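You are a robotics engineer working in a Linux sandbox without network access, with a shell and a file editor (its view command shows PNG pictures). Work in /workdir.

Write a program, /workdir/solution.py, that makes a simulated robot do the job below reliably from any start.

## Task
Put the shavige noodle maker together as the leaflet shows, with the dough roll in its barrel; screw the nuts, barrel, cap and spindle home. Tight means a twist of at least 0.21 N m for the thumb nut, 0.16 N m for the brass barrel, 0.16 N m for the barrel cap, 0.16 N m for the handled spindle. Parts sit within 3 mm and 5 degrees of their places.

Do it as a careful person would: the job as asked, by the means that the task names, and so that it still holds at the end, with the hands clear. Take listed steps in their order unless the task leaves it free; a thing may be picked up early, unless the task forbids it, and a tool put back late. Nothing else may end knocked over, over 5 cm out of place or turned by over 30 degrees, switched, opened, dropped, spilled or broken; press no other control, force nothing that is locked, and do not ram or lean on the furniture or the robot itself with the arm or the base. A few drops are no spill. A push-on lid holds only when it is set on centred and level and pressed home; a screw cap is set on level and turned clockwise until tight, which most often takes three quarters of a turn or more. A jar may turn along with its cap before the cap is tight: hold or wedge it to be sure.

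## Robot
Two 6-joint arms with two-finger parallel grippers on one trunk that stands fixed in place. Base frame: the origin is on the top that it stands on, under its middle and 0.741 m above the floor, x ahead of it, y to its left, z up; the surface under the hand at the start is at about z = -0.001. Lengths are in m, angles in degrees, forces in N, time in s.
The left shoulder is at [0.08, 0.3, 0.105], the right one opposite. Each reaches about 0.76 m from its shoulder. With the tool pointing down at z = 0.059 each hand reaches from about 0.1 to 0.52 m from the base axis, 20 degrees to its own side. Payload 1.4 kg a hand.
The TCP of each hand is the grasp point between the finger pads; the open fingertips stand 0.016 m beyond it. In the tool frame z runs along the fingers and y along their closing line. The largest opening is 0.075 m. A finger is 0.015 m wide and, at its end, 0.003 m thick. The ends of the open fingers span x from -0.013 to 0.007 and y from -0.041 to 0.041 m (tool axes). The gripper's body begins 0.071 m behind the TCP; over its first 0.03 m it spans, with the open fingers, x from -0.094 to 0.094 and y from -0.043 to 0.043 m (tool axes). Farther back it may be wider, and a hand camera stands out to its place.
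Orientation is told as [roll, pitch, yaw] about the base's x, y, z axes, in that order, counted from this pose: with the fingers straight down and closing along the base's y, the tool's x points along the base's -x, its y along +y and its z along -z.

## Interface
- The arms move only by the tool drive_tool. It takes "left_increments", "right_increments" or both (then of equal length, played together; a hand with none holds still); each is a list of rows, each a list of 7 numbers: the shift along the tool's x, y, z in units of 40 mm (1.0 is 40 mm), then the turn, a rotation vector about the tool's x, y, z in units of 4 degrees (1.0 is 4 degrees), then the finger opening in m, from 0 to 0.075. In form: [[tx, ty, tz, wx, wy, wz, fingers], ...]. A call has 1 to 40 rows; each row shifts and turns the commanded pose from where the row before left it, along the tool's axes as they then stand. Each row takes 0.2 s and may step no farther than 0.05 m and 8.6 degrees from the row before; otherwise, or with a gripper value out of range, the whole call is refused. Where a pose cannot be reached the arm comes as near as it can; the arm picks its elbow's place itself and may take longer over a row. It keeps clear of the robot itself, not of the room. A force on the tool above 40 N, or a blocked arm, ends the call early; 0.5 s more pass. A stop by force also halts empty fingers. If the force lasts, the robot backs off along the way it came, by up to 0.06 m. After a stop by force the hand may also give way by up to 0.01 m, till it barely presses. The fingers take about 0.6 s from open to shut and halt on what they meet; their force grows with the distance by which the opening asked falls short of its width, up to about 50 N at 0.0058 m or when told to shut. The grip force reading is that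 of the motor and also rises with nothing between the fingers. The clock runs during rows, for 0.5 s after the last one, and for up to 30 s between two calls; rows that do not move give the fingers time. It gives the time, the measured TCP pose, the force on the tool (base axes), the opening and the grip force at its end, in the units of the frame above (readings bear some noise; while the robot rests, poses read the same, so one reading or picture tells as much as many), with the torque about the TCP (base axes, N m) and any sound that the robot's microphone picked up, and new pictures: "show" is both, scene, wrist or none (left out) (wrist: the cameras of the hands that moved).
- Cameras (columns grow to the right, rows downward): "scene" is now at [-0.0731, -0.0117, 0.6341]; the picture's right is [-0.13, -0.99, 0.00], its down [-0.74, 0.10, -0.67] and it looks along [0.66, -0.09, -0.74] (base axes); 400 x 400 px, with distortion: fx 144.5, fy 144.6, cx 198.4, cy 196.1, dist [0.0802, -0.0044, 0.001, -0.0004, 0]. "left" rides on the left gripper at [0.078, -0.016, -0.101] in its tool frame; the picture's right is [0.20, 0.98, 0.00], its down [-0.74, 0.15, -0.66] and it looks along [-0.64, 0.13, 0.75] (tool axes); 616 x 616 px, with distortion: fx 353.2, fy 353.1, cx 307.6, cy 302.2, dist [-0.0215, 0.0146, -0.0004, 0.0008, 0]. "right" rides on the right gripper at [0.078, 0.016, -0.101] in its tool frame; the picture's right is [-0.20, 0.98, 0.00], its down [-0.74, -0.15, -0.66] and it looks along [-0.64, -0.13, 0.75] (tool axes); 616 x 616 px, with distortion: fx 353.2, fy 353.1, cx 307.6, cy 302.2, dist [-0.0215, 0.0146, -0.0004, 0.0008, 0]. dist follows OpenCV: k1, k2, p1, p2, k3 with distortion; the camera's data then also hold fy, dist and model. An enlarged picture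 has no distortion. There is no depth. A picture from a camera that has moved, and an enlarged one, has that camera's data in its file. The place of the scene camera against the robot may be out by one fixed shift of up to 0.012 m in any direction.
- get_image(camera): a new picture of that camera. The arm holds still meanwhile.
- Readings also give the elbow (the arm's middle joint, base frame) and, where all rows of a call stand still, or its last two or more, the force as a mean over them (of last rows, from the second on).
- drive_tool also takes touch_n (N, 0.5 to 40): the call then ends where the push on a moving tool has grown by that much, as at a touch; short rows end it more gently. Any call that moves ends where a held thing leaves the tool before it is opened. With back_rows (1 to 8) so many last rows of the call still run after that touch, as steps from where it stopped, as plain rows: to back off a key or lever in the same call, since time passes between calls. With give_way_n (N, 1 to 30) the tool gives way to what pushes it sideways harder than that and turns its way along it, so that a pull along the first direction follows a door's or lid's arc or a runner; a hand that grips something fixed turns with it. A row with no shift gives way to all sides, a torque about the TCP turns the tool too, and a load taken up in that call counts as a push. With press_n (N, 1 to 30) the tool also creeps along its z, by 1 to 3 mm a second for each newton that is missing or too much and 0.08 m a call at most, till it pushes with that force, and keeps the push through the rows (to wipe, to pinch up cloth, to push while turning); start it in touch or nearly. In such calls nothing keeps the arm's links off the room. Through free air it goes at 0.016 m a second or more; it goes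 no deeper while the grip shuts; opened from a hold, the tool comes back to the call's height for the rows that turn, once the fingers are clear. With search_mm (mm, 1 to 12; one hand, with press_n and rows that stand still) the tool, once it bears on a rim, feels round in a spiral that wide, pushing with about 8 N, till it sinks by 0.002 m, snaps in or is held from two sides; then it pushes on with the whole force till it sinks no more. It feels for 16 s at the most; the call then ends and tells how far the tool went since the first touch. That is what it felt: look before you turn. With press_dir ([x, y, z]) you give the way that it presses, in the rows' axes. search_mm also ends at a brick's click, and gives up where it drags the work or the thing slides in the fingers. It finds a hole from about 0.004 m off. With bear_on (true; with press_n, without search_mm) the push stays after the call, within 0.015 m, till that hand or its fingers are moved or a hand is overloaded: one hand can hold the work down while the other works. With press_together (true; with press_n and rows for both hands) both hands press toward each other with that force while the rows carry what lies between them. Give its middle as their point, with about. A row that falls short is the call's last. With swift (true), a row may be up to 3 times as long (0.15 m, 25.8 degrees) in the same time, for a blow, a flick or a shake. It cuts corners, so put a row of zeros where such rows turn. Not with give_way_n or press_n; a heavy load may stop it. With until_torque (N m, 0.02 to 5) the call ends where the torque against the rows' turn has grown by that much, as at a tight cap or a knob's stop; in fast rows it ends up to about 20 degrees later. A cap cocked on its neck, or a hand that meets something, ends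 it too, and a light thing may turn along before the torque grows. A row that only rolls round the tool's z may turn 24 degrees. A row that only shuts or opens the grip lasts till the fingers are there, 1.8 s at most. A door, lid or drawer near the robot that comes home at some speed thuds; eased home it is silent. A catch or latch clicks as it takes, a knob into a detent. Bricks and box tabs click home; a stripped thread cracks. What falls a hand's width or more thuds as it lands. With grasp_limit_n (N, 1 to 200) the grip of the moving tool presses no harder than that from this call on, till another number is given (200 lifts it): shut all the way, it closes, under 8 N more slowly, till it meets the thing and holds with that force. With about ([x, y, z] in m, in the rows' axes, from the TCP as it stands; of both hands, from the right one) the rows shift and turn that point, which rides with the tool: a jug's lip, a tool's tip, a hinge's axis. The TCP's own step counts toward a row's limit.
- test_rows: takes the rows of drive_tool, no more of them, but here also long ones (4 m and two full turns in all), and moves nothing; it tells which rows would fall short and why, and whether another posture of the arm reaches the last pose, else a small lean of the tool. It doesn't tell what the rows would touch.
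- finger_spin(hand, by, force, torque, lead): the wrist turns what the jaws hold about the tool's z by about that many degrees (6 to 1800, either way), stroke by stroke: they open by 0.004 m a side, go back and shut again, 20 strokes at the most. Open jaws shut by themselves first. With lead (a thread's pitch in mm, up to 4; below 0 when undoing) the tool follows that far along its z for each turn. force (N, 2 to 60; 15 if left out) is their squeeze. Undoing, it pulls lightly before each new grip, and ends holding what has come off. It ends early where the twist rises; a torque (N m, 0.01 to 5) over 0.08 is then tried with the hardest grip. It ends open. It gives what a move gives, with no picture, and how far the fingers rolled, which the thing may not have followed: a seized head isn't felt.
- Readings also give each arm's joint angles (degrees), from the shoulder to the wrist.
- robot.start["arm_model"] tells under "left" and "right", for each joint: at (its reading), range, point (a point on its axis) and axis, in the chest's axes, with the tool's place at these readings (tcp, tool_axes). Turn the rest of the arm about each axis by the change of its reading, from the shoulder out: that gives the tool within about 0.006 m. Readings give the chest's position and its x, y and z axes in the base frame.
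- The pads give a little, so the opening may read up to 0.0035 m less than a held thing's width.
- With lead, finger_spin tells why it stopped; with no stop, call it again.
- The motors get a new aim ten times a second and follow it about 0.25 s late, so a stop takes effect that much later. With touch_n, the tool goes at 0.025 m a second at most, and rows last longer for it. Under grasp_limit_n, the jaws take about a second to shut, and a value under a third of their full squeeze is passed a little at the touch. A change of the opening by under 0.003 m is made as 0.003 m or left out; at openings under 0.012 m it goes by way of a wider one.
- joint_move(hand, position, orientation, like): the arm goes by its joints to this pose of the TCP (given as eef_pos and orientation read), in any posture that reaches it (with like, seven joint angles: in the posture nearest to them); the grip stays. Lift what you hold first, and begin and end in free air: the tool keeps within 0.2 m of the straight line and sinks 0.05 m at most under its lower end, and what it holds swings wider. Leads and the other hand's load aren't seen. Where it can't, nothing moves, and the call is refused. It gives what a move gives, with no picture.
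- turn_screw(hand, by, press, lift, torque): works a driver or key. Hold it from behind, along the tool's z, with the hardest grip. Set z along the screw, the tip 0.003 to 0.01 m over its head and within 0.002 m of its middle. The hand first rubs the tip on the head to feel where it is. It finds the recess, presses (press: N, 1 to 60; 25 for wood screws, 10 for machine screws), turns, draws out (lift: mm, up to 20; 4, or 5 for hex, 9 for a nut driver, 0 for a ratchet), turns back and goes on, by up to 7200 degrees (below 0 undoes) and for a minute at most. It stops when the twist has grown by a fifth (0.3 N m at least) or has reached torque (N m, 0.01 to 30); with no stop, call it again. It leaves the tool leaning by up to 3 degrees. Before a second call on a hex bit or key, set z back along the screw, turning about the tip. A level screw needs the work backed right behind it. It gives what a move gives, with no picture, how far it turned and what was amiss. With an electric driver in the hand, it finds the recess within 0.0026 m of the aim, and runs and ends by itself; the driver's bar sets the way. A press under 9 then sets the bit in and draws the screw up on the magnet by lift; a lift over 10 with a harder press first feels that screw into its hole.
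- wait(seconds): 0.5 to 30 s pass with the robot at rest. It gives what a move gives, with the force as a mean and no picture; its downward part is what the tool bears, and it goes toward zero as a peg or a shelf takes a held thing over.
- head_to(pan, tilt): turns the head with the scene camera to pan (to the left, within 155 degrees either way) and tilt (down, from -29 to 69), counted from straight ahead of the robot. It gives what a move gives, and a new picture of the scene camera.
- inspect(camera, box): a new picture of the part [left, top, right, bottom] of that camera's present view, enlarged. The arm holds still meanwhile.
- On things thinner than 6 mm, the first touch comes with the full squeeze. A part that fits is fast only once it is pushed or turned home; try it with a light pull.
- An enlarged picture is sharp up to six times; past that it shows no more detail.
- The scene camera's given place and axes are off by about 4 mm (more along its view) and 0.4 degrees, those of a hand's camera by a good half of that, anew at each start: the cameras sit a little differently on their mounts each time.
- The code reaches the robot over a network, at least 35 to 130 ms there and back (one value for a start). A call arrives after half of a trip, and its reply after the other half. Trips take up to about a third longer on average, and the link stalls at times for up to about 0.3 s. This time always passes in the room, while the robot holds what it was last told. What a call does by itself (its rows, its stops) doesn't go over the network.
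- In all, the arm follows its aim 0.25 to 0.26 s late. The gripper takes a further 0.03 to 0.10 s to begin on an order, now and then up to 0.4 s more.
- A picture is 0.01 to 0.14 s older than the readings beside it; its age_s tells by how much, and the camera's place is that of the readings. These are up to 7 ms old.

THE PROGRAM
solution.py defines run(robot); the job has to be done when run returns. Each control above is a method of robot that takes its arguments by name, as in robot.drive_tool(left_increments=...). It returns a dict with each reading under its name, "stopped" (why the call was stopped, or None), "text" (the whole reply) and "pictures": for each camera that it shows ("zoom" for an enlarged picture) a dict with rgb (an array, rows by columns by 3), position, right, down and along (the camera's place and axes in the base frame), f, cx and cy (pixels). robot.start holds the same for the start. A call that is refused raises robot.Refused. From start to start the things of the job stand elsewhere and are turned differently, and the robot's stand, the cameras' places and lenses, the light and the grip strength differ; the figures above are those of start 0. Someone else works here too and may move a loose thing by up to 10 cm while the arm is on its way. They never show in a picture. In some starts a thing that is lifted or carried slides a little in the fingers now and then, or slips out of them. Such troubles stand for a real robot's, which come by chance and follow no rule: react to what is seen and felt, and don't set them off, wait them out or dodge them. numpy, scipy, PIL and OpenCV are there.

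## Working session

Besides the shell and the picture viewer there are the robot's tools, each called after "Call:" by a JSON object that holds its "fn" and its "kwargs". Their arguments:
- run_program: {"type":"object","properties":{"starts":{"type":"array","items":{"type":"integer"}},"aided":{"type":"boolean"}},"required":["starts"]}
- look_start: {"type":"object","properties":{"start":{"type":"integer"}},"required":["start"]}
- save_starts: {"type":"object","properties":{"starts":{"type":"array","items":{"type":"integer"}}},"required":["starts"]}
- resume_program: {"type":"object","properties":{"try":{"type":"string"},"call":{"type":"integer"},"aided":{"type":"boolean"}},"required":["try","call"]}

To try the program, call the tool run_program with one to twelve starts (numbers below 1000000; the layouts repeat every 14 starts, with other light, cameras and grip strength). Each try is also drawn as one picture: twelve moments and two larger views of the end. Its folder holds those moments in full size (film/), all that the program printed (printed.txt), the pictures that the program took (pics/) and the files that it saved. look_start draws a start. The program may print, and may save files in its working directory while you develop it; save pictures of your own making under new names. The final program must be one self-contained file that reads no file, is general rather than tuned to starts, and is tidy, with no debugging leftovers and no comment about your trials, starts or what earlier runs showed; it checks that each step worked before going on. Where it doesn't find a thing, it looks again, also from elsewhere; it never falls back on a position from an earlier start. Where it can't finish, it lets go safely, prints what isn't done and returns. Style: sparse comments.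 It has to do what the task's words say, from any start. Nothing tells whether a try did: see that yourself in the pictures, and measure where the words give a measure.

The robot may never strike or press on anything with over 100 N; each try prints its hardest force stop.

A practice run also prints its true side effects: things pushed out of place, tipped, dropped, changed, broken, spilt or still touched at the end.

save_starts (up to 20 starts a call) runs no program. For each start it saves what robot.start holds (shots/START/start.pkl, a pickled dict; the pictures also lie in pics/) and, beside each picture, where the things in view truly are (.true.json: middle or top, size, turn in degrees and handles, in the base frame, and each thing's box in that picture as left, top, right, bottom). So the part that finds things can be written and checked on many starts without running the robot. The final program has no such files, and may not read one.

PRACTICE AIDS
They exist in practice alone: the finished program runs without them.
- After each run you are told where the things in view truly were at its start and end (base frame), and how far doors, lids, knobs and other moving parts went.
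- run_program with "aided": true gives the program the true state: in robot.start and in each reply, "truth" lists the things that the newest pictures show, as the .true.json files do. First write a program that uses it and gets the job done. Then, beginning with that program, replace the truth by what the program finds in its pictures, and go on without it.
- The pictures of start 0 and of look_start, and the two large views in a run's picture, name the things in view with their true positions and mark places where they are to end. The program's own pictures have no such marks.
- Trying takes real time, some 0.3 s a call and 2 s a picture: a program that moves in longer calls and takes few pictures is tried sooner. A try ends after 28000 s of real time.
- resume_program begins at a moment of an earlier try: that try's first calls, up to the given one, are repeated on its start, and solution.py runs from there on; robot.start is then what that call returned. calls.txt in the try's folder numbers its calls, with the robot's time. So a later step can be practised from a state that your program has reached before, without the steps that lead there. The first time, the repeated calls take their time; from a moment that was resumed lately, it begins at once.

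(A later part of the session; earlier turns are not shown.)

View /workdir/runs/002_start1/pics/000_scene.png

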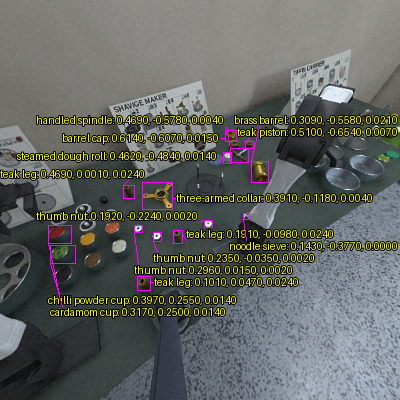

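```bash
cd /workdir; python3 - <<'E'
import json,pickle
for s in range(14):
    d=json.load(open(f'shots/{s}/pics/000_scene.true.json'))
    st=pickle.load(open(f'shots/{s}/start.pkl','rb'))
    print('=== start',s,st['head pan, tilt'],st['left_eef_pos'],st['left_orientation'],st['right_eef_pos'],st['right_orientation'], st['pictures']['scene']['position'],st['pictures']['scene']['f'],st['pictures']['left']['f'],st['pictures']['right']['f'])
    for t in d['things']:
        print('   %-20s'%t['name'],t['centre'],t['size'],t['yaw'],t['tilt'],t['foot_top_z'], {k:v for k,v in t.items() if k not in ('name','centre','size','yaw','tilt','foot_top_z','box')} or '')
E
cat > solution.py <<'E'
import numpy as np
from PIL import Image
def run(robot):
    print(robot.start.get('truth'))
    for box in ([160,130,227,197],[215,130,282,197],[150,130,250,200],[165,185,232,252],[130,180,197,247],[200,170,267,237],[210,215,277,282],[140,210,207,277],[70,170,137,237]):
        r=robot.inspect(camera='scene',box=box)
        print(r['text'], {k:(v if k!='rgb' else v.shape) for k,v in r['pictures']['zoom'].items()})
E
```

```text
=== start 0 [-7.7, 47.9] [0.3977, 0.2946, 0.1151] [-0.6, 0.6, 0.2] [0.3978, -0.2942, 0.1205] [0.8, 1.6, 0.0] [-0.0731 -0.0117  0.6341] 144.5 353.2 353.2
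   steel catch cup      [0.34, -0.192, 0.014] [0.062, 0.062, 0.03] 87.0 0 [-0.001, 0.029] 
   teak leg             [0.177, 0.008, 0.029] [0.024, 0.023, 0.06] 170.0 0 [-0.001, 0.059] 
   teak leg             [0.254, 0.278, 0.029] [0.024, 0.023, 0.06] -34.0 0 [-0.001, 0.059] 
   teak leg             [0.476, 0.079, 0.029] [0.024, 0.023, 0.06] -93.0 0 [-0.001, 0.059] 
   three-armed collar   [0.462, 0.184, 0.009] [0.14, 0.125, 0.02] 80.0 0 [-0.001, 0.019] 
   noodle sieve         [0.323, -0.452, 0.005] [0.041, 0.041, 0.012] -163.0 0 [-0.001, 0.011] 
   steamed dough roll   [0.482, -0.155, 0.019] [0.038, 0.038, 0.036] 80.0 8 [-0.002, 0.04] 
   teak piston          [0.398, -0.321, 0.011] [0.041, 0.041, 0.026] 92.0 0 [-0.001, 0.024] 
   thumb nut            [0.19, 0.081, 0.007] [0.028, 0.027, 0.016] 49.0 0 [-0.001, 0.015] 
   thumb nut            [0.323, 0.135, 0.007] [0.028, 0.027, 0.016] 34.0 0 [-0.001, 0.015] 
   thumb nut            [0.204, -0.104, 0.007] [0.028, 0.027, 0.016] -110.0 0 [-0.001, 0.015] 
   brass barrel         [0.5, -0.427, 0.026] [0.059, 0.059, 0.075] -151.0 95 [-0.006, 0.059] 
   barrel cap           [0.149, -0.191, 0.019] [0.059, 0.059, 0.041] -68.0 0 [-0.001, 0.04] 
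   handled spindle      [0.192, -0.314, 0.009] [0.104, 0.02, 0.077] -76.0 90 [-0.001, 0.019] 
   masoor dal cup       [0.345, 0.345, 0.019] [0.046, 0.046, 0.04] 87.0 0 [-0.001, 0.039] 
   window cup lid       [0.425, 0.341, 0.009] [0.052, 0.051, 0.02] 87.0 0 [-0.001, 0.019] 
=== start 1 [-27.9, 53.2] [0.3976, 0.2943, 0.1157] [-0.7, 0.6, 0.1] [0.1886, -0.6307, 0.117] [-0.8, 0.4, -0.3] [-0.0876 -0.0383  0.6264] 180.6 353.2 353.2
   steel catch cup      [0.254, -0.679, 0.009] [0.062, 0.062, 0.03] 79.0 0 [-0.006, 0.024] 
   teak leg             [0.469, 0.001, 0.024] [0.024, 0.023, 0.06] 70.0 0 [-0.006, 0.054] 
   teak leg             [0.101, 0.047, 0.024] [0.024, 0.023, 0.06] 174.0 0 [-0.006, 0.054] 
   teak leg             [0.191, -0.098, 0.024] [0.024, 0.023, 0.06] -171.0 0 [-0.006, 0.054] 
   three-armed collar   [0.391, -0.118, 0.004] [0.14, 0.125, 0.02] 96.0 0 [-0.006, 0.014] 
   noodle sieve         [0.143, -0.377, 0.0] [0.041, 0.041, 0.012] 71.0 0 [-0.006, 0.006] 
   steamed dough roll   [0.462, -0.484, 0.014] [0.038, 0.038, 0.036] 149.0 7 [-0.006, 0.034] 
   teak piston          [0.51, -0.654, 0.007] [0.041, 0.041, 0.026] 124.0 0 [-0.006, 0.02] 
   thumb nut            [0.192, -0.224, 0.002] [0.028, 0.027, 0.016] 6.0 0 [-0.006, 0.01] 
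   thumb nut            [0.235, -0.035, 0.002] [0.028, 0.027, 0.016] -108.0 0 [-0.006, 0.01] 
   thumb nut            [0.296, 0.015, 0.002] [0.028, 0.027, 0.016] 26.0 0 [-0.006, 0.01] 
   brass barrel         [0.309, -0.558, 0.021] [0.059, 0.059, 0.075] 155.0 95 [-0.011, 0.054] 
   barrel cap           [0.614, -0.607, 0.015] [0.059, 0.059, 0.041] 11.0 0 [-0.006, 0.035] 
   handled spindle      [0.469, -0.578, 0.004] [0.104, 0.02, 0.077] -167.0 90 [-0.008, 0.016] 
   chilli powder cup    [0.397, 0.255, 0.014] [0.046, 0.046, 0.04] 94.0 0 [-0.006, 0.034] 
   cardamom cup         [0.317, 0.25, 0.014] [0.046, 0.046, 0.04] 94.0 0 [-0.006, 0.034] 
=== start 2 [-27.2, 49.9] [0.3971, 0.2946, 0.1146] [-0.7, 0.7, 0.1] [0.3976, -0.2951, 0.1198] [0.5, 1.6, -0.2] [-0.0839 -0.0391  0.631 ] 152.3 353.2 353.2
   steel catch cup      [0.297, -0.411, 0.01] [0.062, 0.062, 0.03] -12.0 0 [-0.005, 0.025] 
   teak leg             [0.455, -0.182, 0.025] [0.024, 0.023, 0.06] 80.0 0 [-0.005, 0.055] 
   teak leg             [0.162, -0.125, 0.025] [0.024, 0.023, 0.06] 62.0 0 [-0.005, 0.055] 
   teak leg             [0.224, -0.122, 0.025] [0.024, 0.023, 0.06] 27.0 0 [-0.005, 0.055] 
   three-armed collar   [0.432, -0.017, 0.005] [0.14, 0.125, 0.02] 174.0 0 [-0.005, 0.015] 
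   noodle sieve         [0.065, -0.455, 0.001] [0.041, 0.041, 0.012] 86.0 0 [-0.005, 0.007] 
   steamed dough roll   [0.21, -0.551, 0.013] [0.038, 0.038, 0.036] -131.0 0 [-0.005, 0.031] 
   teak piston          [0.205, -0.461, 0.008] [0.041, 0.041, 0.026] -39.0 0 [-0.005, 0.021] 
   thumb nut            [0.223, 0.063, 0.003] [0.028, 0.027, 0.016] 135.0 0 [-0.005, 0.011] 
   thumb nut            [0.178, -0.204, 0.003] [0.028, 0.027, 0.016] -64.0 0 [-0.005, 0.011] 
   thumb nut            [0.116, -0.193, 0.003] [0.028, 0.027, 0.016] -155.0 0 [-0.005, 0.011] 
   brass barrel         [0.329, -0.124, 0.023] [0.059, 0.059, 0.075] -176.0 95 [-0.01, 0.055] 
   barrel cap           [0.343, -0.671, 0.016] [0.059, 0.059, 0.041] -145.0 0 [-0.005, 0.036] 
   handled spindle      [0.505, -0.64, 0.005] [0.104, 0.02, 0.077] 174.0 90 [-0.005, 0.015] 
   chilli powder cup    [0.431, 0.285, 0.015] [0.046, 0.046, 0.04] 84.0 0 [-0.005, 0.035] 
   cardamom cup         [0.351, 0.293, 0.015] [0.046, 0.046, 0.04] 84.0 0 [-0.005, 0.035] 
=== start 3 [-14.1, 54.3] [0.3975, 0.2946, 0.1152] [-0.8, 0.5, 0.1] [0.3977, -0.2943, 0.1198] [0.7, 1.5, -0.2] [-0.0819 -0.0196  0.6247] 190.3 353.2 353.2
   steel catch cup      [0.29, -0.289, 0.011] [0.062, 0.062, 0.03] 165.0 0 [-0.004, 0.026] 
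   teak leg             [0.344, 0.032, 0.026] [0.024, 0.023, 0.06] -99.0 0 [-0.004, 0.056] 
   teak leg             [0.24, 0.161, 0.026] [0.024, 0.023, 0.06] -42.0 0 [-0.004, 0.056] 
   teak leg             [0.267, 0.085, 0.026] [0.024, 0.023, 0.06] 17.0 0 [-0.004, 0.056] 
   three-armed collar   [0.42, 0.146, 0.006] [0.14, 0.125, 0.02] -101.0 0 [-0.004, 0.016] 
   noodle sieve         [0.299, -0.412, 0.002] [0.041, 0.041, 0.012] -77.0 0 [-0.004, 0.008] 
   steamed dough roll   [0.434, -0.232, 0.016] [0.038, 0.038, 0.036] -88.0 8 [-0.005, 0.037] 
   teak piston          [0.099, -0.093, 0.008] [0.041, 0.041, 0.026] -110.0 0 [-0.004, 0.021] 
   thumb nut            [0.183, 0.11, 0.004] [0.028, 0.027, 0.016] 104.0 0 [-0.004, 0.012] 
   thumb nut            [0.148, -0.032, 0.004] [0.028, 0.027, 0.016] 92.0 0 [-0.004, 0.012] 
   thumb nut            [0.147, 0.195, 0.004] [0.028, 0.027, 0.016] -58.0 0 [-0.004, 0.012] 
   brass barrel         [0.189, -0.291, 0.023] [0.059, 0.059, 0.075] 108.0 95 [-0.009, 0.055] 
   barrel cap           [0.443, -0.486, 0.016] [0.059, 0.059, 0.041] -107.0 0 [-0.004, 0.037] 
   handled spindle      [0.405, -0.346, 0.034] [0.104, 0.02, 0.077] 1.0 0 [-0.004, 0.073] 
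   window cup lid       [0.399, 0.293, 0.006] [0.052, 0.051, 0.02] 83.0 0 [-0.004, 0.016] 
   masoor dal cup       [0.32, 0.302, 0.016] [0.046, 0.046, 0.04] 83.0 0 [-0.004, 0.036] 
=== start 4 [-31.2, 60.2] [0.3975, 0.2947, 0.1158] [-0.8, 0.5, 0.1] [0.1889, -0.6298, 0.1182] [-0.6, 0.2, -0.3] [-0.0976 -0.0379  0.6168] 173.0 353.2 353.2
   steel catch cup      [0.164, -0.524, 0.007] [0.062, 0.062, 0.03] 132.0 0 [-0.008, 0.022] 
   teak leg             [0.212, 0.07, 0.022] [0.024, 0.023, 0.06] 26.0 0 [-0.008, 0.052] 
   teak leg             [0.011, -0.119, 0.022] [0.024, 0.023, 0.06] 62.0 0 [-0.008, 0.052] 
   teak leg             [0.124, 0.101, 0.022] [0.024, 0.023, 0.06] 124.0 0 [-0.008, 0.052] 
   three-armed collar   [0.387, -0.009, 0.002] [0.14, 0.125, 0.02] -87.0 0 [-0.008, 0.012] 
   noodle sieve         [0.259, -0.472, -0.002] [0.041, 0.041, 0.012] 129.0 0 [-0.008, 0.004] 
   steamed dough roll   [0.352, -0.438, 0.012] [0.038, 0.038, 0.036] 169.0 8 [-0.009, 0.034] 
   teak piston          [0.635, -0.596, 0.005] [0.041, 0.041, 0.026] 162.0 0 [-0.008, 0.018] 
   thumb nut            [0.096, -0.11, 0.0] [0.028, 0.027, 0.016] 52.0 0 [-0.008, 0.008] 
   thumb nut            [0.146, -0.176, 0.0] [0.028, 0.027, 0.016] -76.0 0 [-0.008, 0.008] 
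   thumb nut            [0.162, -0.053, 0.0] [0.028, 0.027, 0.016] 166.0 0 [-0.008, 0.008] 
   brass barrel         [0.157, -0.409, 0.02] [0.059, 0.059, 0.075] -58.0 95 [-0.013, 0.052] 
   barrel cap           [0.435, -0.639, 0.013] [0.059, 0.059, 0.041] -131.0 0 [-0.008, 0.033] 
   handled spindle      [0.618, -0.473, 0.037] [0.104, 0.02, 0.077] 64.0 0 [-0.002, 0.075] 
   chilli powder cup    [0.341, 0.305, 0.012] [0.046, 0.046, 0.04] 96.0 0 [-0.008, 0.032] 
   window cup lid       [0.42, 0.314, 0.002] [0.052, 0.051, 0.02] 96.0 0 [-0.008, 0.012] 
=== start 5 [-33.4, 58.7] [0.3987, 0.2937, 0.1166] [-0.8, 0.2, 0.1] [0.1633, -0.541, 0.125] [-0.6, -0.1, -0.4] [-0.0974 -0.0413  0.6187] 169.4 353.2 353.2
   steel catch cup      [0.25, -0.513, 0.009] [0.062, 0.062, 0.03] -161.0 0 [-0.006, 0.024] 
   teak leg             [0.426, -0.238, 0.024] [0.024, 0.023, 0.06] -178.0 0 [-0.006, 0.054] 
   teak leg             [0.388, -0.007, 0.024] [0.024, 0.023, 0.06] -121.0 0 [-0.006, 0.054] 
   teak leg             [0.101, -0.096, 0.024] [0.024, 0.023, 0.06] 180.0 0 [-0.006, 0.054] 
   three-armed collar   [0.375, -0.142, 0.004] [0.14, 0.125, 0.02] 177.0 0 [-0.006, 0.014] 
   noodle sieve         [0.165, -0.242, 0.0] [0.041, 0.041, 0.012] -179.0 0 [-0.006, 0.006] 
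   steamed dough roll   [0.42, -0.699, 0.012] [0.038, 0.038, 0.036] -137.0 0 [-0.006, 0.03] 
   teak piston          [0.144, -0.652, 0.007] [0.041, 0.041, 0.026] -137.0 0 [-0.006, 0.02] 
   thumb nut            [0.514, -0.095, 0.002] [0.028, 0.027, 0.016] 51.0 0 [-0.006, 0.01] 
   thumb nut            [0.207, -0.071, 0.002] [0.028, 0.027, 0.016] -141.0 0 [-0.006, 0.01] 
   thumb nut            [0.173, -0.385, 0.002] [0.028, 0.027, 0.016] 74.0 0 [-0.006, 0.01] 
   brass barrel         [0.331, -0.619, 0.022] [0.059, 0.059, 0.075] -23.0 95 [-0.011, 0.054] 
   barrel cap           [0.066, -0.524, 0.015] [0.059, 0.059, 0.041] -158.0 0 [-0.006, 0.035] 
   handled spindle      [0.554, -0.653, 0.004] [0.104, 0.02, 0.077] -67.0 90 [-0.006, 0.014] 
   chilli powder cup    [0.388, 0.212, 0.014] [0.046, 0.046, 0.04] 88.0 0 [-0.006, 0.034] 
   round spice tin      [0.317, 0.369, 0.027] [0.194, 0.194, 0.066] -92.0 0 [-0.006, 0.06] 
=== start 6 [-9.8, 63.4] [0.397, 0.295, 0.1149] [-0.6, 0.8, 0.1] [0.3979, -0.2951, 0.12] [0.5, 1.4, -0.4] [-0.0923 -0.0116  0.6129] 135.9 353.2 353.2
   steel catch cup      [0.195, -0.223, 0.006] [0.062, 0.062, 0.03] -37.0 0 [-0.009, 0.021] 
   teak leg             [0.253, 0.198, 0.021] [0.024, 0.023, 0.06] 39.0 0 [-0.009, 0.051] 
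   teak leg             [0.207, 0.166, 0.021] [0.024, 0.023, 0.06] -175.0 0 [-0.009, 0.051] 
   teak leg             [0.149, 0.069, 0.021] [0.024, 0.023, 0.06] -129.0 0 [-0.009, 0.051] 
   three-armed collar   [0.373, 0.209, 0.001] [0.14, 0.125, 0.02] -74.0 0 [-0.009, 0.011] 
   noodle sieve         [0.134, -0.064, -0.003] [0.041, 0.041, 0.012] 77.0 0 [-0.009, 0.003] 
   steamed dough roll   [0.376, -0.408, 0.009] [0.038, 0.038, 0.036] 177.0 0 [-0.009, 0.027] 
   teak piston          [0.198, -0.319, 0.004] [0.041, 0.041, 0.026] -166.0 0 [-0.009, 0.017] 
   thumb nut            [0.092, 0.182, -0.001] [0.028, 0.027, 0.016] 137.0 0 [-0.009, 0.007] 
   thumb nut            [0.451, 0.062, -0.001] [0.028, 0.027, 0.016] -53.0 0 [-0.009, 0.007] 
   thumb nut            [0.141, 0.12, -0.001] [0.028, 0.027, 0.016] 67.0 0 [-0.009, 0.007] 
   brass barrel         [0.309, -0.208, 0.019] [0.059, 0.059, 0.075] 12.0 95 [-0.014, 0.051] 
   barrel cap           [0.369, -0.335, 0.012] [0.059, 0.059, 0.041] 101.0 0 [-0.009, 0.032] 
   handled spindle      [0.458, -0.271, 0.0] [0.104, 0.02, 0.077] -93.0 87 [-0.015, 0.015] 
   window cup lid       [0.377, 0.356, 0.001] [0.052, 0.051, 0.02] 91.0 0 [-0.009, 0.011] 
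   spindle holder       [0.471, -0.312, 0.009] [0.052, 0.052, 0.036] 91.0 0 [-0.009, 0.027] 
=== start 7 [-10.8, 61.1] [0.3987, 0.2945, 0.1255] [-0.6, 0.3, 0.1] [0.3974, -0.2951, 0.1256] [0.4, 2.1, -0.3] [-0.0895 -0.0134  0.6158] 168.8 353.2 353.2
   steel catch cup      [0.142, -0.109, 0.009] [0.062, 0.062, 0.03] 3.0 0 [-0.006, 0.024] 
   teak leg             [0.161, 0.021, 0.024] [0.024, 0.023, 0.06] 36.0 0 [-0.006, 0.054] 
   teak leg             [0.234, 0.156, 0.024] [0.024, 0.023, 0.06] -38.0 0 [-0.006, 0.054] 
   teak leg             [0.202, -0.123, 0.024] [0.024, 0.023, 0.06] 86.0 0 [-0.006, 0.054] 
   three-armed collar   [0.389, 0.185, 0.004] [0.14, 0.125, 0.02] -48.0 0 [-0.006, 0.014] 
   noodle sieve         [0.376, -0.274, 0.0] [0.041, 0.041, 0.012] 32.0 0 [-0.006, 0.006] 
   steamed dough roll   [0.482, -0.058, 0.012] [0.038, 0.038, 0.036] 60.0 0 [-0.006, 0.03] 
   thumb nut            [0.198, 0.098, 0.002] [0.028, 0.027, 0.016] -78.0 0 [-0.006, 0.01] 
   thumb nut            [0.134, 0.246, 0.002] [0.028, 0.027, 0.016] -115.0 0 [-0.006, 0.01] 
   thumb nut            [0.056, 0.124, 0.002] [0.028, 0.027, 0.016] 172.0 0 [-0.006, 0.01] 
   brass barrel         [0.286, -0.172, 0.032] [0.059, 0.059, 0.075] 86.0 0 [-0.006, 0.069] 
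   barrel cap           [0.274, -0.257, 0.015] [0.059, 0.059, 0.041] -161.0 0 [-0.006, 0.035] 
   handled spindle      [0.497, -0.364, 0.004] [0.104, 0.02, 0.077] -87.0 90 [-0.006, 0.014] 
   window cup lid       [0.404, 0.362, 0.004] [0.052, 0.051, 0.02] 91.0 0 [-0.006, 0.014] 
   masoor dal cup       [0.324, 0.361, 0.014] [0.046, 0.046, 0.04] 91.0 0 [-0.006, 0.034] 
   spindle holder       [0.506, -0.308, 0.012] [0.052, 0.052, 0.036] 104.0 0 [-0.006, 0.03] 
=== start 8 [-7.0, 58.8] [0.3967, 0.295, 0.1191] [-0.5, 0.9, 0.2] [0.3975, -0.295, 0.1239] [0.6, 0.8, -0.1] [-0.0857 -0.0091  0.6187] 165.2 353.2 353.2
   steel catch cup      [0.238, -0.215, 0.013] [0.062, 0.062, 0.03] 20.0 0 [-0.002, 0.028] 
   teak leg             [0.138, 0.27, 0.028] [0.024, 0.023, 0.06] 59.0 0 [-0.002, 0.058] 
   teak leg             [0.423, 0.058, 0.028] [0.024, 0.023, 0.06] -80.0 0 [-0.002, 0.058] 
   teak leg             [0.16, -0.034, 0.028] [0.024, 0.023, 0.06] -54.0 0 [-0.002, 0.058] 
   three-armed collar   [0.445, 0.186, 0.008] [0.14, 0.125, 0.02] -95.0 0 [-0.002, 0.018] 
   steamed dough roll   [0.457, -0.419, 0.016] [0.038, 0.038, 0.036] -31.0 0 [-0.002, 0.034] 
   teak piston          [0.294, -0.328, 0.01] [0.041, 0.041, 0.026] 130.0 0 [-0.002, 0.023] 
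   thumb nut            [0.267, 0.072, 0.006] [0.028, 0.027, 0.016] 172.0 0 [-0.002, 0.014] 
   thumb nut            [0.169, 0.087, 0.006] [0.028, 0.027, 0.016] -132.0 0 [-0.002, 0.014] 
   thumb nut            [0.15, -0.133, 0.006] [0.028, 0.027, 0.016] -47.0 0 [-0.002, 0.014] 
   brass barrel         [0.37, -0.205, 0.025] [0.059, 0.059, 0.075] -2.0 95 [-0.007, 0.057] 
   barrel cap           [0.059, -0.164, 0.018] [0.059, 0.059, 0.041] -30.0 0 [-0.002, 0.039] 
   handled spindle      [0.488, -0.266, 0.008] [0.104, 0.02, 0.077] 104.0 90 [-0.005, 0.02] 
   window cup lid       [0.402, 0.326, 0.008] [0.052, 0.051, 0.02] 91.0 0 [-0.002, 0.018] 
   masoor dal cup       [0.322, 0.324, 0.018] [0.046, 0.046, 0.04] 91.0 0 [-0.002, 0.038] 
   black cover knob     [0.482, 0.327, 0.011] [0.028, 0.028, 0.027] 91.0 0 [-0.002, 0.025] 
=== start 9 [-18.7, 59.8] [0.3994, 0.2935, 0.1064] [-0.8, 0.1, -0.1] [0.399, -0.2949, 0.12] [0.4, 1.3, -0.4] [-0.0903 -0.0236  0.6174] 190.1 353.2 353.2
   steel catch cup      [0.15, -0.195, 0.008] [0.062, 0.062, 0.03] 139.0 0 [-0.007, 0.023] 
   teak leg             [0.323, 0.143, 0.023] [0.024, 0.023, 0.06] 153.0 0 [-0.007, 0.053] 
   teak leg             [0.215, 0.178, 0.023] [0.024, 0.023, 0.06] 146.0 0 [-0.007, 0.053] 
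   teak leg             [0.151, 0.056, 0.023] [0.024, 0.023, 0.06] -142.0 0 [-0.007, 0.053] 
   three-armed collar   [0.428, 0.133, 0.003] [0.14, 0.125, 0.02] 77.0 0 [-0.007, 0.013] 
   steamed dough roll   [0.241, -0.259, 0.011] [0.038, 0.038, 0.036] -88.0 0 [-0.007, 0.029] 
   teak piston          [0.555, -0.387, 0.006] [0.041, 0.041, 0.026] -92.0 0 [-0.007, 0.018] 
   thumb nut            [0.158, -0.025, 0.001] [0.028, 0.027, 0.016] 171.0 0 [-0.007, 0.009] 
   thumb nut            [0.266, 0.054, 0.001] [0.028, 0.027, 0.016] -164.0 0 [-0.007, 0.009] 
   thumb nut            [0.148, 0.105, 0.001] [0.028, 0.027, 0.016] 12.0 0 [-0.007, 0.009] 
   brass barrel         [0.205, -0.437, 0.02] [0.059, 0.059, 0.075] -102.0 95 [-0.012, 0.053] 
   barrel cap           [0.329, -0.452, 0.013] [0.059, 0.059, 0.041] 24.0 0 [-0.007, 0.034] 
   handled spindle      [0.429, -0.425, 0.003] [0.104, 0.02, 0.077] -78.0 90 [-0.007, 0.013] 
   masoor dal cup       [0.355, 0.295, 0.013] [0.046, 0.046, 0.04] 84.0 0 [-0.007, 0.033] 
   window cup lid       [0.435, 0.286, 0.003] [0.052, 0.051, 0.02] 84.0 0 [-0.007, 0.013] 
   turmeric cup         [0.364, 0.374, 0.013] [0.046, 0.046, 0.04] 84.0 0 [-0.007, 0.033] 
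=== start 10 [-38.1, 49.9] [0.3928, 0.2943, 0.1149] [-0.7, 1.6, 0.2] [0.4002, -0.2945, 0.1192] [0.6, 0.9, -0.2] [-0.0926 -0.0528  0.6311] 169.8 353.2 353.2
   steel catch cup      [0.058, -0.578, 0.013] [0.062, 0.062, 0.03] -86.0 0 [-0.002, 0.028] 
   teak leg             [0.243, -0.066, 0.028] [0.024, 0.023, 0.06] 138.0 0 [-0.002, 0.058] 
   teak leg             [0.42, -0.02, 0.028] [0.024, 0.023, 0.06] -164.0 0 [-0.002, 0.058] 
   teak leg             [0.222, -0.191, 0.028] [0.024, 0.023, 0.06] 34.0 0 [-0.002, 0.058] 
   three-armed collar   [0.424, -0.134, 0.008] [0.14, 0.125, 0.02] -13.0 0 [-0.002, 0.018] 
   noodle sieve         [0.211, -0.526, 0.004] [0.041, 0.041, 0.012] 36.0 0 [-0.002, 0.01] 
   steamed dough roll   [0.446, -0.312, 0.016] [0.038, 0.038, 0.036] -173.0 0 [-0.002, 0.034] 
   teak piston          [0.16, -0.649, 0.011] [0.041, 0.041, 0.026] -163.0 0 [-0.002, 0.024] 
   thumb nut            [0.251, -0.015, 0.006] [0.028, 0.027, 0.016] 111.0 0 [-0.002, 0.014] 
   thumb nut            [0.168, -0.1, 0.006] [0.028, 0.027, 0.016] -85.0 0 [-0.002, 0.014] 
   thumb nut            [0.155, -0.446, 0.006] [0.028, 0.027, 0.016] -122.0 0 [-0.002, 0.014] 
   brass barrel         [0.321, -0.475, 0.036] [0.059, 0.059, 0.075] 100.0 0 [-0.002, 0.073] 
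   barrel cap           [0.291, -0.581, 0.019] [0.059, 0.059, 0.041] 82.0 0 [-0.002, 0.039] 
   handled spindle      [0.405, -0.646, 0.037] [0.104, 0.02, 0.077] -2.0 0 [-0.002, 0.075] 
   chilli powder cup    [0.411, 0.215, 0.018] [0.046, 0.046, 0.04] 88.0 0 [-0.002, 0.038] 
   round spice tin      [0.341, 0.372, 0.031] [0.194, 0.194, 0.066] -92.0 0 [-0.002, 0.064] 
=== start 11 [-26.2, 64.7] [0.3921, 0.2947, 0.1206] [-0.5, 1.9, 0.2] [0.3952, -0.2941, 0.1242] [0.7, 1.8, -0.2] [-0.1002 -0.0294  0.6113] 158.4 353.2 353.2
   steel catch cup      [0.176, -0.49, 0.006] [0.062, 0.062, 0.03] 120.0 0 [-0.009, 0.021] 
   teak leg             [0.286, 0.098, 0.021] [0.024, 0.023, 0.06] -2.0 0 [-0.009, 0.051] 
   teak leg             [0.134, -0.023, 0.021] [0.024, 0.023, 0.06] -104.0 0 [-0.009, 0.051] 
   teak leg             [0.449, -0.311, 0.021] [0.024, 0.023, 0.06] -131.0 0 [-0.009, 0.051] 
   three-armed collar   [0.361, -0.027, 0.001] [0.14, 0.125, 0.02] 173.0 0 [-0.009, 0.011] 
   noodle sieve         [0.232, -0.577, -0.003] [0.041, 0.041, 0.012] 56.0 0 [-0.009, 0.003] 
   steamed dough roll   [0.461, -0.172, 0.009] [0.038, 0.038, 0.036] 125.0 0 [-0.009, 0.027] 
   thumb nut            [0.155, -0.153, -0.001] [0.028, 0.027, 0.016] 40.0 0 [-0.009, 0.007] 
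   thumb nut            [0.177, 0.073, -0.001] [0.028, 0.027, 0.016] 39.0 0 [-0.009, 0.007] 
   thumb nut            [0.215, -0.091, -0.001] [0.028, 0.027, 0.016] -159.0 0 [-0.009, 0.007] 
   brass barrel         [0.367, -0.407, 0.019] [0.059, 0.059, 0.075] -36.0 95 [-0.014, 0.051] 
   barrel cap           [0.38, -0.526, 0.012] [0.059, 0.059, 0.041] 56.0 0 [-0.009, 0.032] 
   handled spindle      [0.589, -0.537, 0.001] [0.104, 0.02, 0.077] 148.0 90 [-0.009, 0.011] 
   chilli powder cup    [0.411, 0.313, 0.011] [0.046, 0.046, 0.04] 89.0 0 [-0.009, 0.031] 
   cardamom cup         [0.331, 0.314, 0.011] [0.046, 0.046, 0.04] 89.0 0 [-0.009, 0.031] 
   window cup lid       [0.41, 0.233, 0.001] [0.052, 0.051, 0.02] 89.0 0 [-0.009, 0.011] 
=== start 12 [-18.4, 59.5] [0.3931, 0.2951, 0.1187] [-0.6, 1.6, 0.3] [0.19, -0.6297, 0.1173] [-0.7, 0.0, -0.4] [-0.0898 -0.0233  0.6178] 147.7 353.2 353.2
   teak leg             [0.293, 0.092, 0.027] [0.024, 0.023, 0.06] 102.0 0 [-0.003, 0.057] 
   teak leg             [0.233, 0.174, 0.027] [0.024, 0.023, 0.06] -154.0 0 [-0.003, 0.057] 
   teak leg             [0.16, -0.133, 0.027] [0.024, 0.023, 0.06] -124.0 0 [-0.003, 0.057] 
   three-armed collar   [0.411, 0.053, 0.007] [0.14, 0.125, 0.02] 98.0 0 [-0.003, 0.017] 
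   noodle sieve         [0.234, -0.276, 0.003] [0.041, 0.041, 0.012] -176.0 0 [-0.003, 0.009] 
   steamed dough roll   [0.23, -0.42, 0.015] [0.038, 0.038, 0.036] -89.0 0 [-0.003, 0.033] 
   teak piston          [0.465, -0.215, 0.01] [0.041, 0.041, 0.026] -122.0 0 [-0.003, 0.023] 
   thumb nut            [0.082, -0.032, 0.005] [0.028, 0.027, 0.016] 31.0 0 [-0.003, 0.013] 
   thumb nut            [0.215, 0.035, 0.005] [0.028, 0.027, 0.016] -28.0 0 [-0.003, 0.013] 
   thumb nut            [0.162, 0.047, 0.005] [0.028, 0.027, 0.016] -157.0 0 [-0.003, 0.013] 
   brass barrel         [0.45, -0.53, 0.025] [0.059, 0.059, 0.075] 147.0 95 [-0.008, 0.057] 
   barrel cap           [0.376, -0.414, 0.018] [0.059, 0.059, 0.041] -17.0 0 [-0.003, 0.038] 
   handled spindle      [0.568, -0.415, 0.036] [0.104, 0.02, 0.077] -150.0 0 [-0.003, 0.074] 
   tiffin tin           [0.18, -0.627, 0.021] [0.12, 0.12, 0.047] 90.0 0 [-0.003, 0.044] 
   window cup lid       [0.383, 0.256, 0.007] [0.052, 0.051, 0.02] 90.0 0 [-0.003, 0.017] 
   window cup lid       [0.383, 0.336, 0.007] [0.052, 0.051, 0.02] 90.0 0 [-0.003, 0.017] 
=== start 13 [4.0, 57.9] [0.3989, 0.2944, 0.125] [-0.7, 0.2, 0.1] [0.3981, -0.2947, 0.1268] [0.5, 1.7, -0.3] [-0.0841  0.0053  0.6199] 174.7 353.2 353.2
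   steel catch cup      [0.302, -0.189, 0.008] [0.062, 0.062, 0.03] -46.0 0 [-0.007, 0.023] 
   teak leg             [0.33, 0.176, 0.023] [0.024, 0.023, 0.06] 22.0 0 [-0.007, 0.053] 
   teak leg             [0.391, -0.21, 0.023] [0.024, 0.023, 0.06] 65.0 0 [-0.007, 0.053] 
   three-armed collar   [0.434, 0.181, 0.003] [0.14, 0.125, 0.02] -77.0 0 [-0.007, 0.013] 
   noodle sieve         [0.196, -0.256, -0.001] [0.041, 0.041, 0.012] -53.0 0 [-0.007, 0.005] 
   steamed dough roll   [0.494, -0.188, 0.015] [0.038, 0.038, 0.036] 97.0 0 [-0.003, 0.033] 
   teak piston          [0.285, -0.28, 0.006] [0.041, 0.041, 0.026] 88.0 0 [-0.007, 0.018] 
   thumb nut            [0.376, 0.302, 0.001] [0.028, 0.027, 0.016] -164.0 0 [-0.007, 0.009] 
   thumb nut            [0.185, 0.092, 0.001] [0.028, 0.027, 0.016] 114.0 0 [-0.007, 0.009] 
   thumb nut            [0.167, 0.218, 0.001] [0.028, 0.027, 0.016] -8.0 0 [-0.007, 0.009] 
   brass barrel         [0.153, -0.1, 0.02] [0.059, 0.059, 0.075] -21.0 95 [-0.012, 0.053] 
   barrel cap           [0.467, -0.39, 0.013] [0.059, 0.059, 0.041] -142.0 0 [-0.007, 0.034] 
   handled spindle      [0.617, -0.304, 0.003] [0.104, 0.02, 0.077] 84.0 90 [-0.007, 0.013] 
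   window cup lid       [0.394, 0.375, 0.003] [0.052, 0.051, 0.02] 93.0 0 [-0.007, 0.013] 
   masoor dal cup       [0.314, 0.371, 0.013] [0.046, 0.046, 0.04] 93.0 0 [-0.007, 0.033] 
   spindle holder       [0.51, -0.29, 0.011] [0.052, 0.052, 0.036] 93.0 0 [-0.007, 0.029] 
```

Call:
{"fn": "run_program", "kwargs": {"starts": [0], "aided": true}}

```text
start 0: the program ran to its end; ended at 1 s after 9 calls; force stops 0; side effects: none; picture: runs/003_start0/film.png
truly, at the start (base frame, m): steel catch cup middle [0.34, -0.192, 0.014], turned 87.0 degrees; teak leg middle [0.177, 0.008, 0.029], turned 170.0 degrees; teak leg middle [0.254, 0.278, 0.029], turned -34.0 degrees; teak leg middle [0.476, 0.079, 0.029], turned -93.0 degrees; three-armed collar middle [0.462, 0.184, 0.009], turned 80.0 degrees; noodle sieve middle [0.323, -0.452, 0.005], turned -163.0 degrees; steamed dough roll middle [0.482, -0.155, 0.019], turned 80.0 degrees; teak piston middle [0.398, -0.321, 0.011], turned 92.0 degrees; thumb nut middle [0.19, 0.081, 0.007], turned 49.0 degrees; thumb nut middle [0.323, 0.135, 0.007], turned 34.0 degrees; thumb nut middle [0.204, -0.104, 0.007], turned -110.0 degrees; brass barrel middle [0.5, -0.427, 0.026], turned -151.0 degrees; barrel cap middle [0.149, -0.191, 0.019], turned -68.0 degrees; handled spindle middle [0.192, -0.314, 0.009], turned -76.0 degrees; masoor dal cup middle [0.345, 0.345, 0.019], turned 87.0 degrees; window cup lid middle [0.425, 0.341, 0.009], turned 87.0 degrees
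truly, at the end (base frame, m): steel catch cup middle [0.34, -0.192, 0.014], turned 87.0 degrees; teak leg middle [0.177, 0.008, 0.029], turned 170.0 degrees; teak leg middle [0.254, 0.278, 0.029], turned -34.0 degrees; teak leg middle [0.476, 0.079, 0.029], turned -93.0 degrees; three-armed collar middle [0.462, 0.184, 0.009], turned 80.0 degrees; noodle sieve middle [0.323, -0.452, 0.005], turned -163.0 degrees; steamed dough roll middle [0.482, -0.155, 0.019], turned 80.0 degrees; teak piston middle [0.398, -0.321, 0.011], turned 92.0 degrees; thumb nut middle [0.19, 0.081, 0.007], turned 49.0 degrees; thumb nut middle [0.323, 0.135, 0.007], turned 34.0 degrees; thumb nut middle [0.204, -0.104, 0.007], turned -110.0 degrees; brass barrel middle [0.5, -0.427, 0.026], turned -151.0 degrees; barrel cap middle [0.149, -0.191, 0.019], turned -68.0 degrees; handled spindle middle [0.192, -0.314, 0.009], turned -76.0 degrees; masoor dal cup middle [0.345, 0.345, 0.019], turned 87.0 degrees; window cup lid middle [0.425, 0.341, 0.009], turned 87.0 degrees
-0.7423]), 'f': 866.4, 'cx': 228.9, 'cy': 392.4, 'age_s': 0.034, 'rgb': (400, 400, 3)}
6.07 times; it has an f, cx and cy of its own {'position': array([-0.0731, -0.0117,  0.6341]), 'right': array([-0.134, -0.991,  0.   ]), 'down': array([-0.7356,  0.0995, -0.6701]), 'along': array([ 0.664 , -0.0898, -0.7423]), 'f': 877.1, 'cx': -97.4, 'cy': 394.5, 'age_s': 0.018, 'rgb': (400, 400, 3)}
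4.04 times; it has an f, cx and cy of its own {'position': array([-0.0731, -0.0117,  0.6341]), 'right': array([-0.134, -0.991,  0.   ]), 'down': array([-0.7356,  0.0995, -0.6701]), 'along': array([ 0.664 , -0.0898, -0.7423]), 'f': 583.4, 'cx': 193.5, 'cy': 323.4, 'age_s': 0.038, 'rgb': (400, 400, 3)}
6.00 times; it has an f, cx and cy of its own {'position': array([-0.0731, -0.0117,  0.6341]), 'right': array([-0.134, -0.991,  0.   ]), 'down': array([-0.7356,  0.0995, -0.6701]), 'along': array([ 0.664 , -0.0898, -0.7423]), 'f': 866.4, 'cx': 199.3, 'cy': 67.6, 'age_s': 0.022, 'rgb': (400, 400, 3)}
6.02 times; it has an f, cx and cy of its own {'position': array([-0.0731, -0.0117,  0.6341]), 'right': array([-0.134, -0.991,  0.   ]), 'down': array([-0.7356,  0.0995, -0.6701]), 'along': array([ 0.664 , -0.0898, -0.7423]), 'f': 870.2, 'cx': 406.4, 'cy': 96.9, 'age_s': 0.029, 'rgb': (400, 400, 3)}
6.01 times; it has an f, cx and cy of its own {'position': array([-0.0731, -0.0117,  0.6341]), 'right': array([-0.134, -0.991,  0.   ]), 'down': array([-0.7356,  0.0995, -0.6701]), 'along': array([ 0.664 , -0.0898, -0.7423]), 'f': 868.3, 'cx': -7.7, 'cy': 156.2, 'age_s': 0.047, 'rgb': (400, 400, 3)}
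6.10 times; it has an f, cx and cy of its own {'position': array([-0.0731, -0.0117,  0.6341]), 'right': array([-0.134, -0.991,  0.   ]), 'down': array([-0.7356,  0.0995, -0.6701]), 'along': array([ 0.664 , -0.0898, -0.7423]), 'f': 882.0, 'cx': -69.1, 'cy': -111.1, 'age_s': 0.02, 'rgb': (400, 400, 3)}
6.04 times; it has an f, cx and cy of its own {'position': array([-0.0731, -0.0117,  0.6341]), 'right': array([-0.134, -0.991,  0.   ]), 'down': array([-0.7356,  0.0995, -0.6701]), 'along': array([ 0.664 , -0.0898, -0.7423]), 'f': 873.1, 'cx': 348.1, 'cy': -79.5, 'age_s': 0.028, 'rgb': (400, 400, 3)}
6.08 times; it has an f, cx and cy of its own {'position': array([-0.0731, -0.0117,  0.6341]), 'right': array([-0.134, -0.991,  0.   ]), 'down': array([-0.7356,  0.0995, -0.6701]), 'along': array([ 0.664 , -0.0898, -0.7423]), 'f': 879.0, 'cx': 752.7, 'cy': 156.3, 'age_s': 0.045, 'rgb': (400, 400, 3)}
```

```bash
cd /workdir; ls -R runs/003_start0; cat runs/003_start0/calls.txt; head -c 1500 runs/003_start0/printed.txt; mkdir -p tools v; cat > tools/mont.py <<'E'
import sys
from PIL import Image, ImageDraw
out=sys.argv[1]; cols=int(sys.argv[2]); sz=int(sys.argv[3]); fs=sys.argv[4:]
ims=[Image.open(f).convert('RGB') for f in fs]
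ims=[i.resize((sz,int(sz*i.height/i.width)),Image.LANCZOS) for i in ims]
h=max(i.height for i in ims)
rows=(len(ims)+cols-1)//cols
M=Image.new('RGB',(cols*sz,rows*h))
for k,i in enumerate(ims):
    ImageDraw.Draw(i).text((3,3),'/'.join(fs[k].split('/')[-3:]).replace('/pics','').replace('.png',''),fill=(255,255,0))
    M.paste(i,((k%cols)*sz,(k//cols)*h))
M.save(out)
E
python3 tools/mont.py v/a.png 3 600 $(ls runs/003_start0/pics/*zoom*.png)
```

```text
runs/003_start0:
calls.txt
film
film.png
pics
printed.txt
solution.py

runs/003_start0/film:
00_0s.png
01_0s.png
02_0s.png
03_0s.png
04_0s.png
05_0s.png
06_1s.png
07_1s.png
08_1s.png
09_1s.png
10_1s.png
11_1s.png

runs/003_start0/pics:
000_left.json
000_left.png
000_right.json
000_right.png
000_scene.json
000_scene.png
001_zoom.json
001_zoom.png
002_zoom.json
002_zoom.png
003_zoom.json
003_zoom.png
004_zoom.json
004_zoom.png
005_zoom.json
005_zoom.png
006_zoom.json
006_zoom.png
007_zoom.json
007_zoom.png
008_zoom.json
008_zoom.png
009_zoom.json
009_zoom.png
1 0.1 s inspect
2 0.3 s inspect
3 0.4 s inspect
4 0.5 s inspect
5 0.7 s inspect
6 0.8 s inspect
7 1.0 s inspect
8 1.1 s inspect
9 1.2 s inspect
[{'name': 'steel catch cup', 'centre': [0.34, -0.192, 0.014], 'size': [0.062, 0.062, 0.03], 'yaw': 87.0, 'tilt': 0, 'foot_top_z': [-0.001, 0.029]}, {'name': 'teak leg', 'centre': [0.177, 0.008, 0.029], 'size': [0.024, 0.023, 0.06], 'yaw': 170.0, 'tilt': 0, 'foot_top_z': [-0.001, 0.059]}, {'name': 'teak leg', 'centre': [0.254, 0.278, 0.029], 'size': [0.024, 0.023, 0.06], 'yaw': -34.0, 'tilt': 0, 'foot_top_z': [-0.001, 0.059]}, {'name': 'teak leg', 'centre': [0.476, 0.079, 0.029], 'size': [0.024, 0.023, 0.06], 'yaw': -93.0, 'tilt': 0, 'foot_top_z': [-0.001, 0.059]}, {'name': 'three-armed collar', 'centre': [0.462, 0.184, 0.009],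 'size': [0.14, 0.125, 0.02], 'yaw': 80.0, 'tilt': 0, 'foot_top_z': [-0.001, 0.019]}, {'name': 'noodle sieve', 'centre': [0.323, -0.452, 0.005], 'size': [0.041, 0.041, 0.012], 'yaw': -163.0, 'tilt': 0, 'foot_top_z': [-0.001, 0.011]}, {'name': 'steamed dough roll', 'centre': [0.482, -0.155, 0.019], 'size': [0.038, 0.038, 0.036], 'yaw': 80.0, 'tilt': 8, 'foot_top_z': [-0.002, 0.04]}, {'name': 'teak piston', 'centre': [0.398, -0.321, 0.011], 'size': [0.041, 0.041, 0.026], 'yaw': 92.0, 'tilt': 0, 'foot_top_z': [-0.001, 0.024]}, {'name': 'thumb nut', 'centre': [0.19, 0.081, 0.007], 'size': [0.028, 0.027, 0.016], 'yaw': 49.0, 'tilt': 0, 'foot_top_z': [-0.001, 0.015]}, {'name': 'thumb nut', 'centre': [0.323, 0.135, 0.007], 'size': [0.028, 0.027, 0.016], 'yaw': 34.0, 'tilt': 0, 'foot_top_z': [-0.001, 0.015]}, {'name': 'thumb nut', 'centre': [0.204, -0.104, 0.007
```

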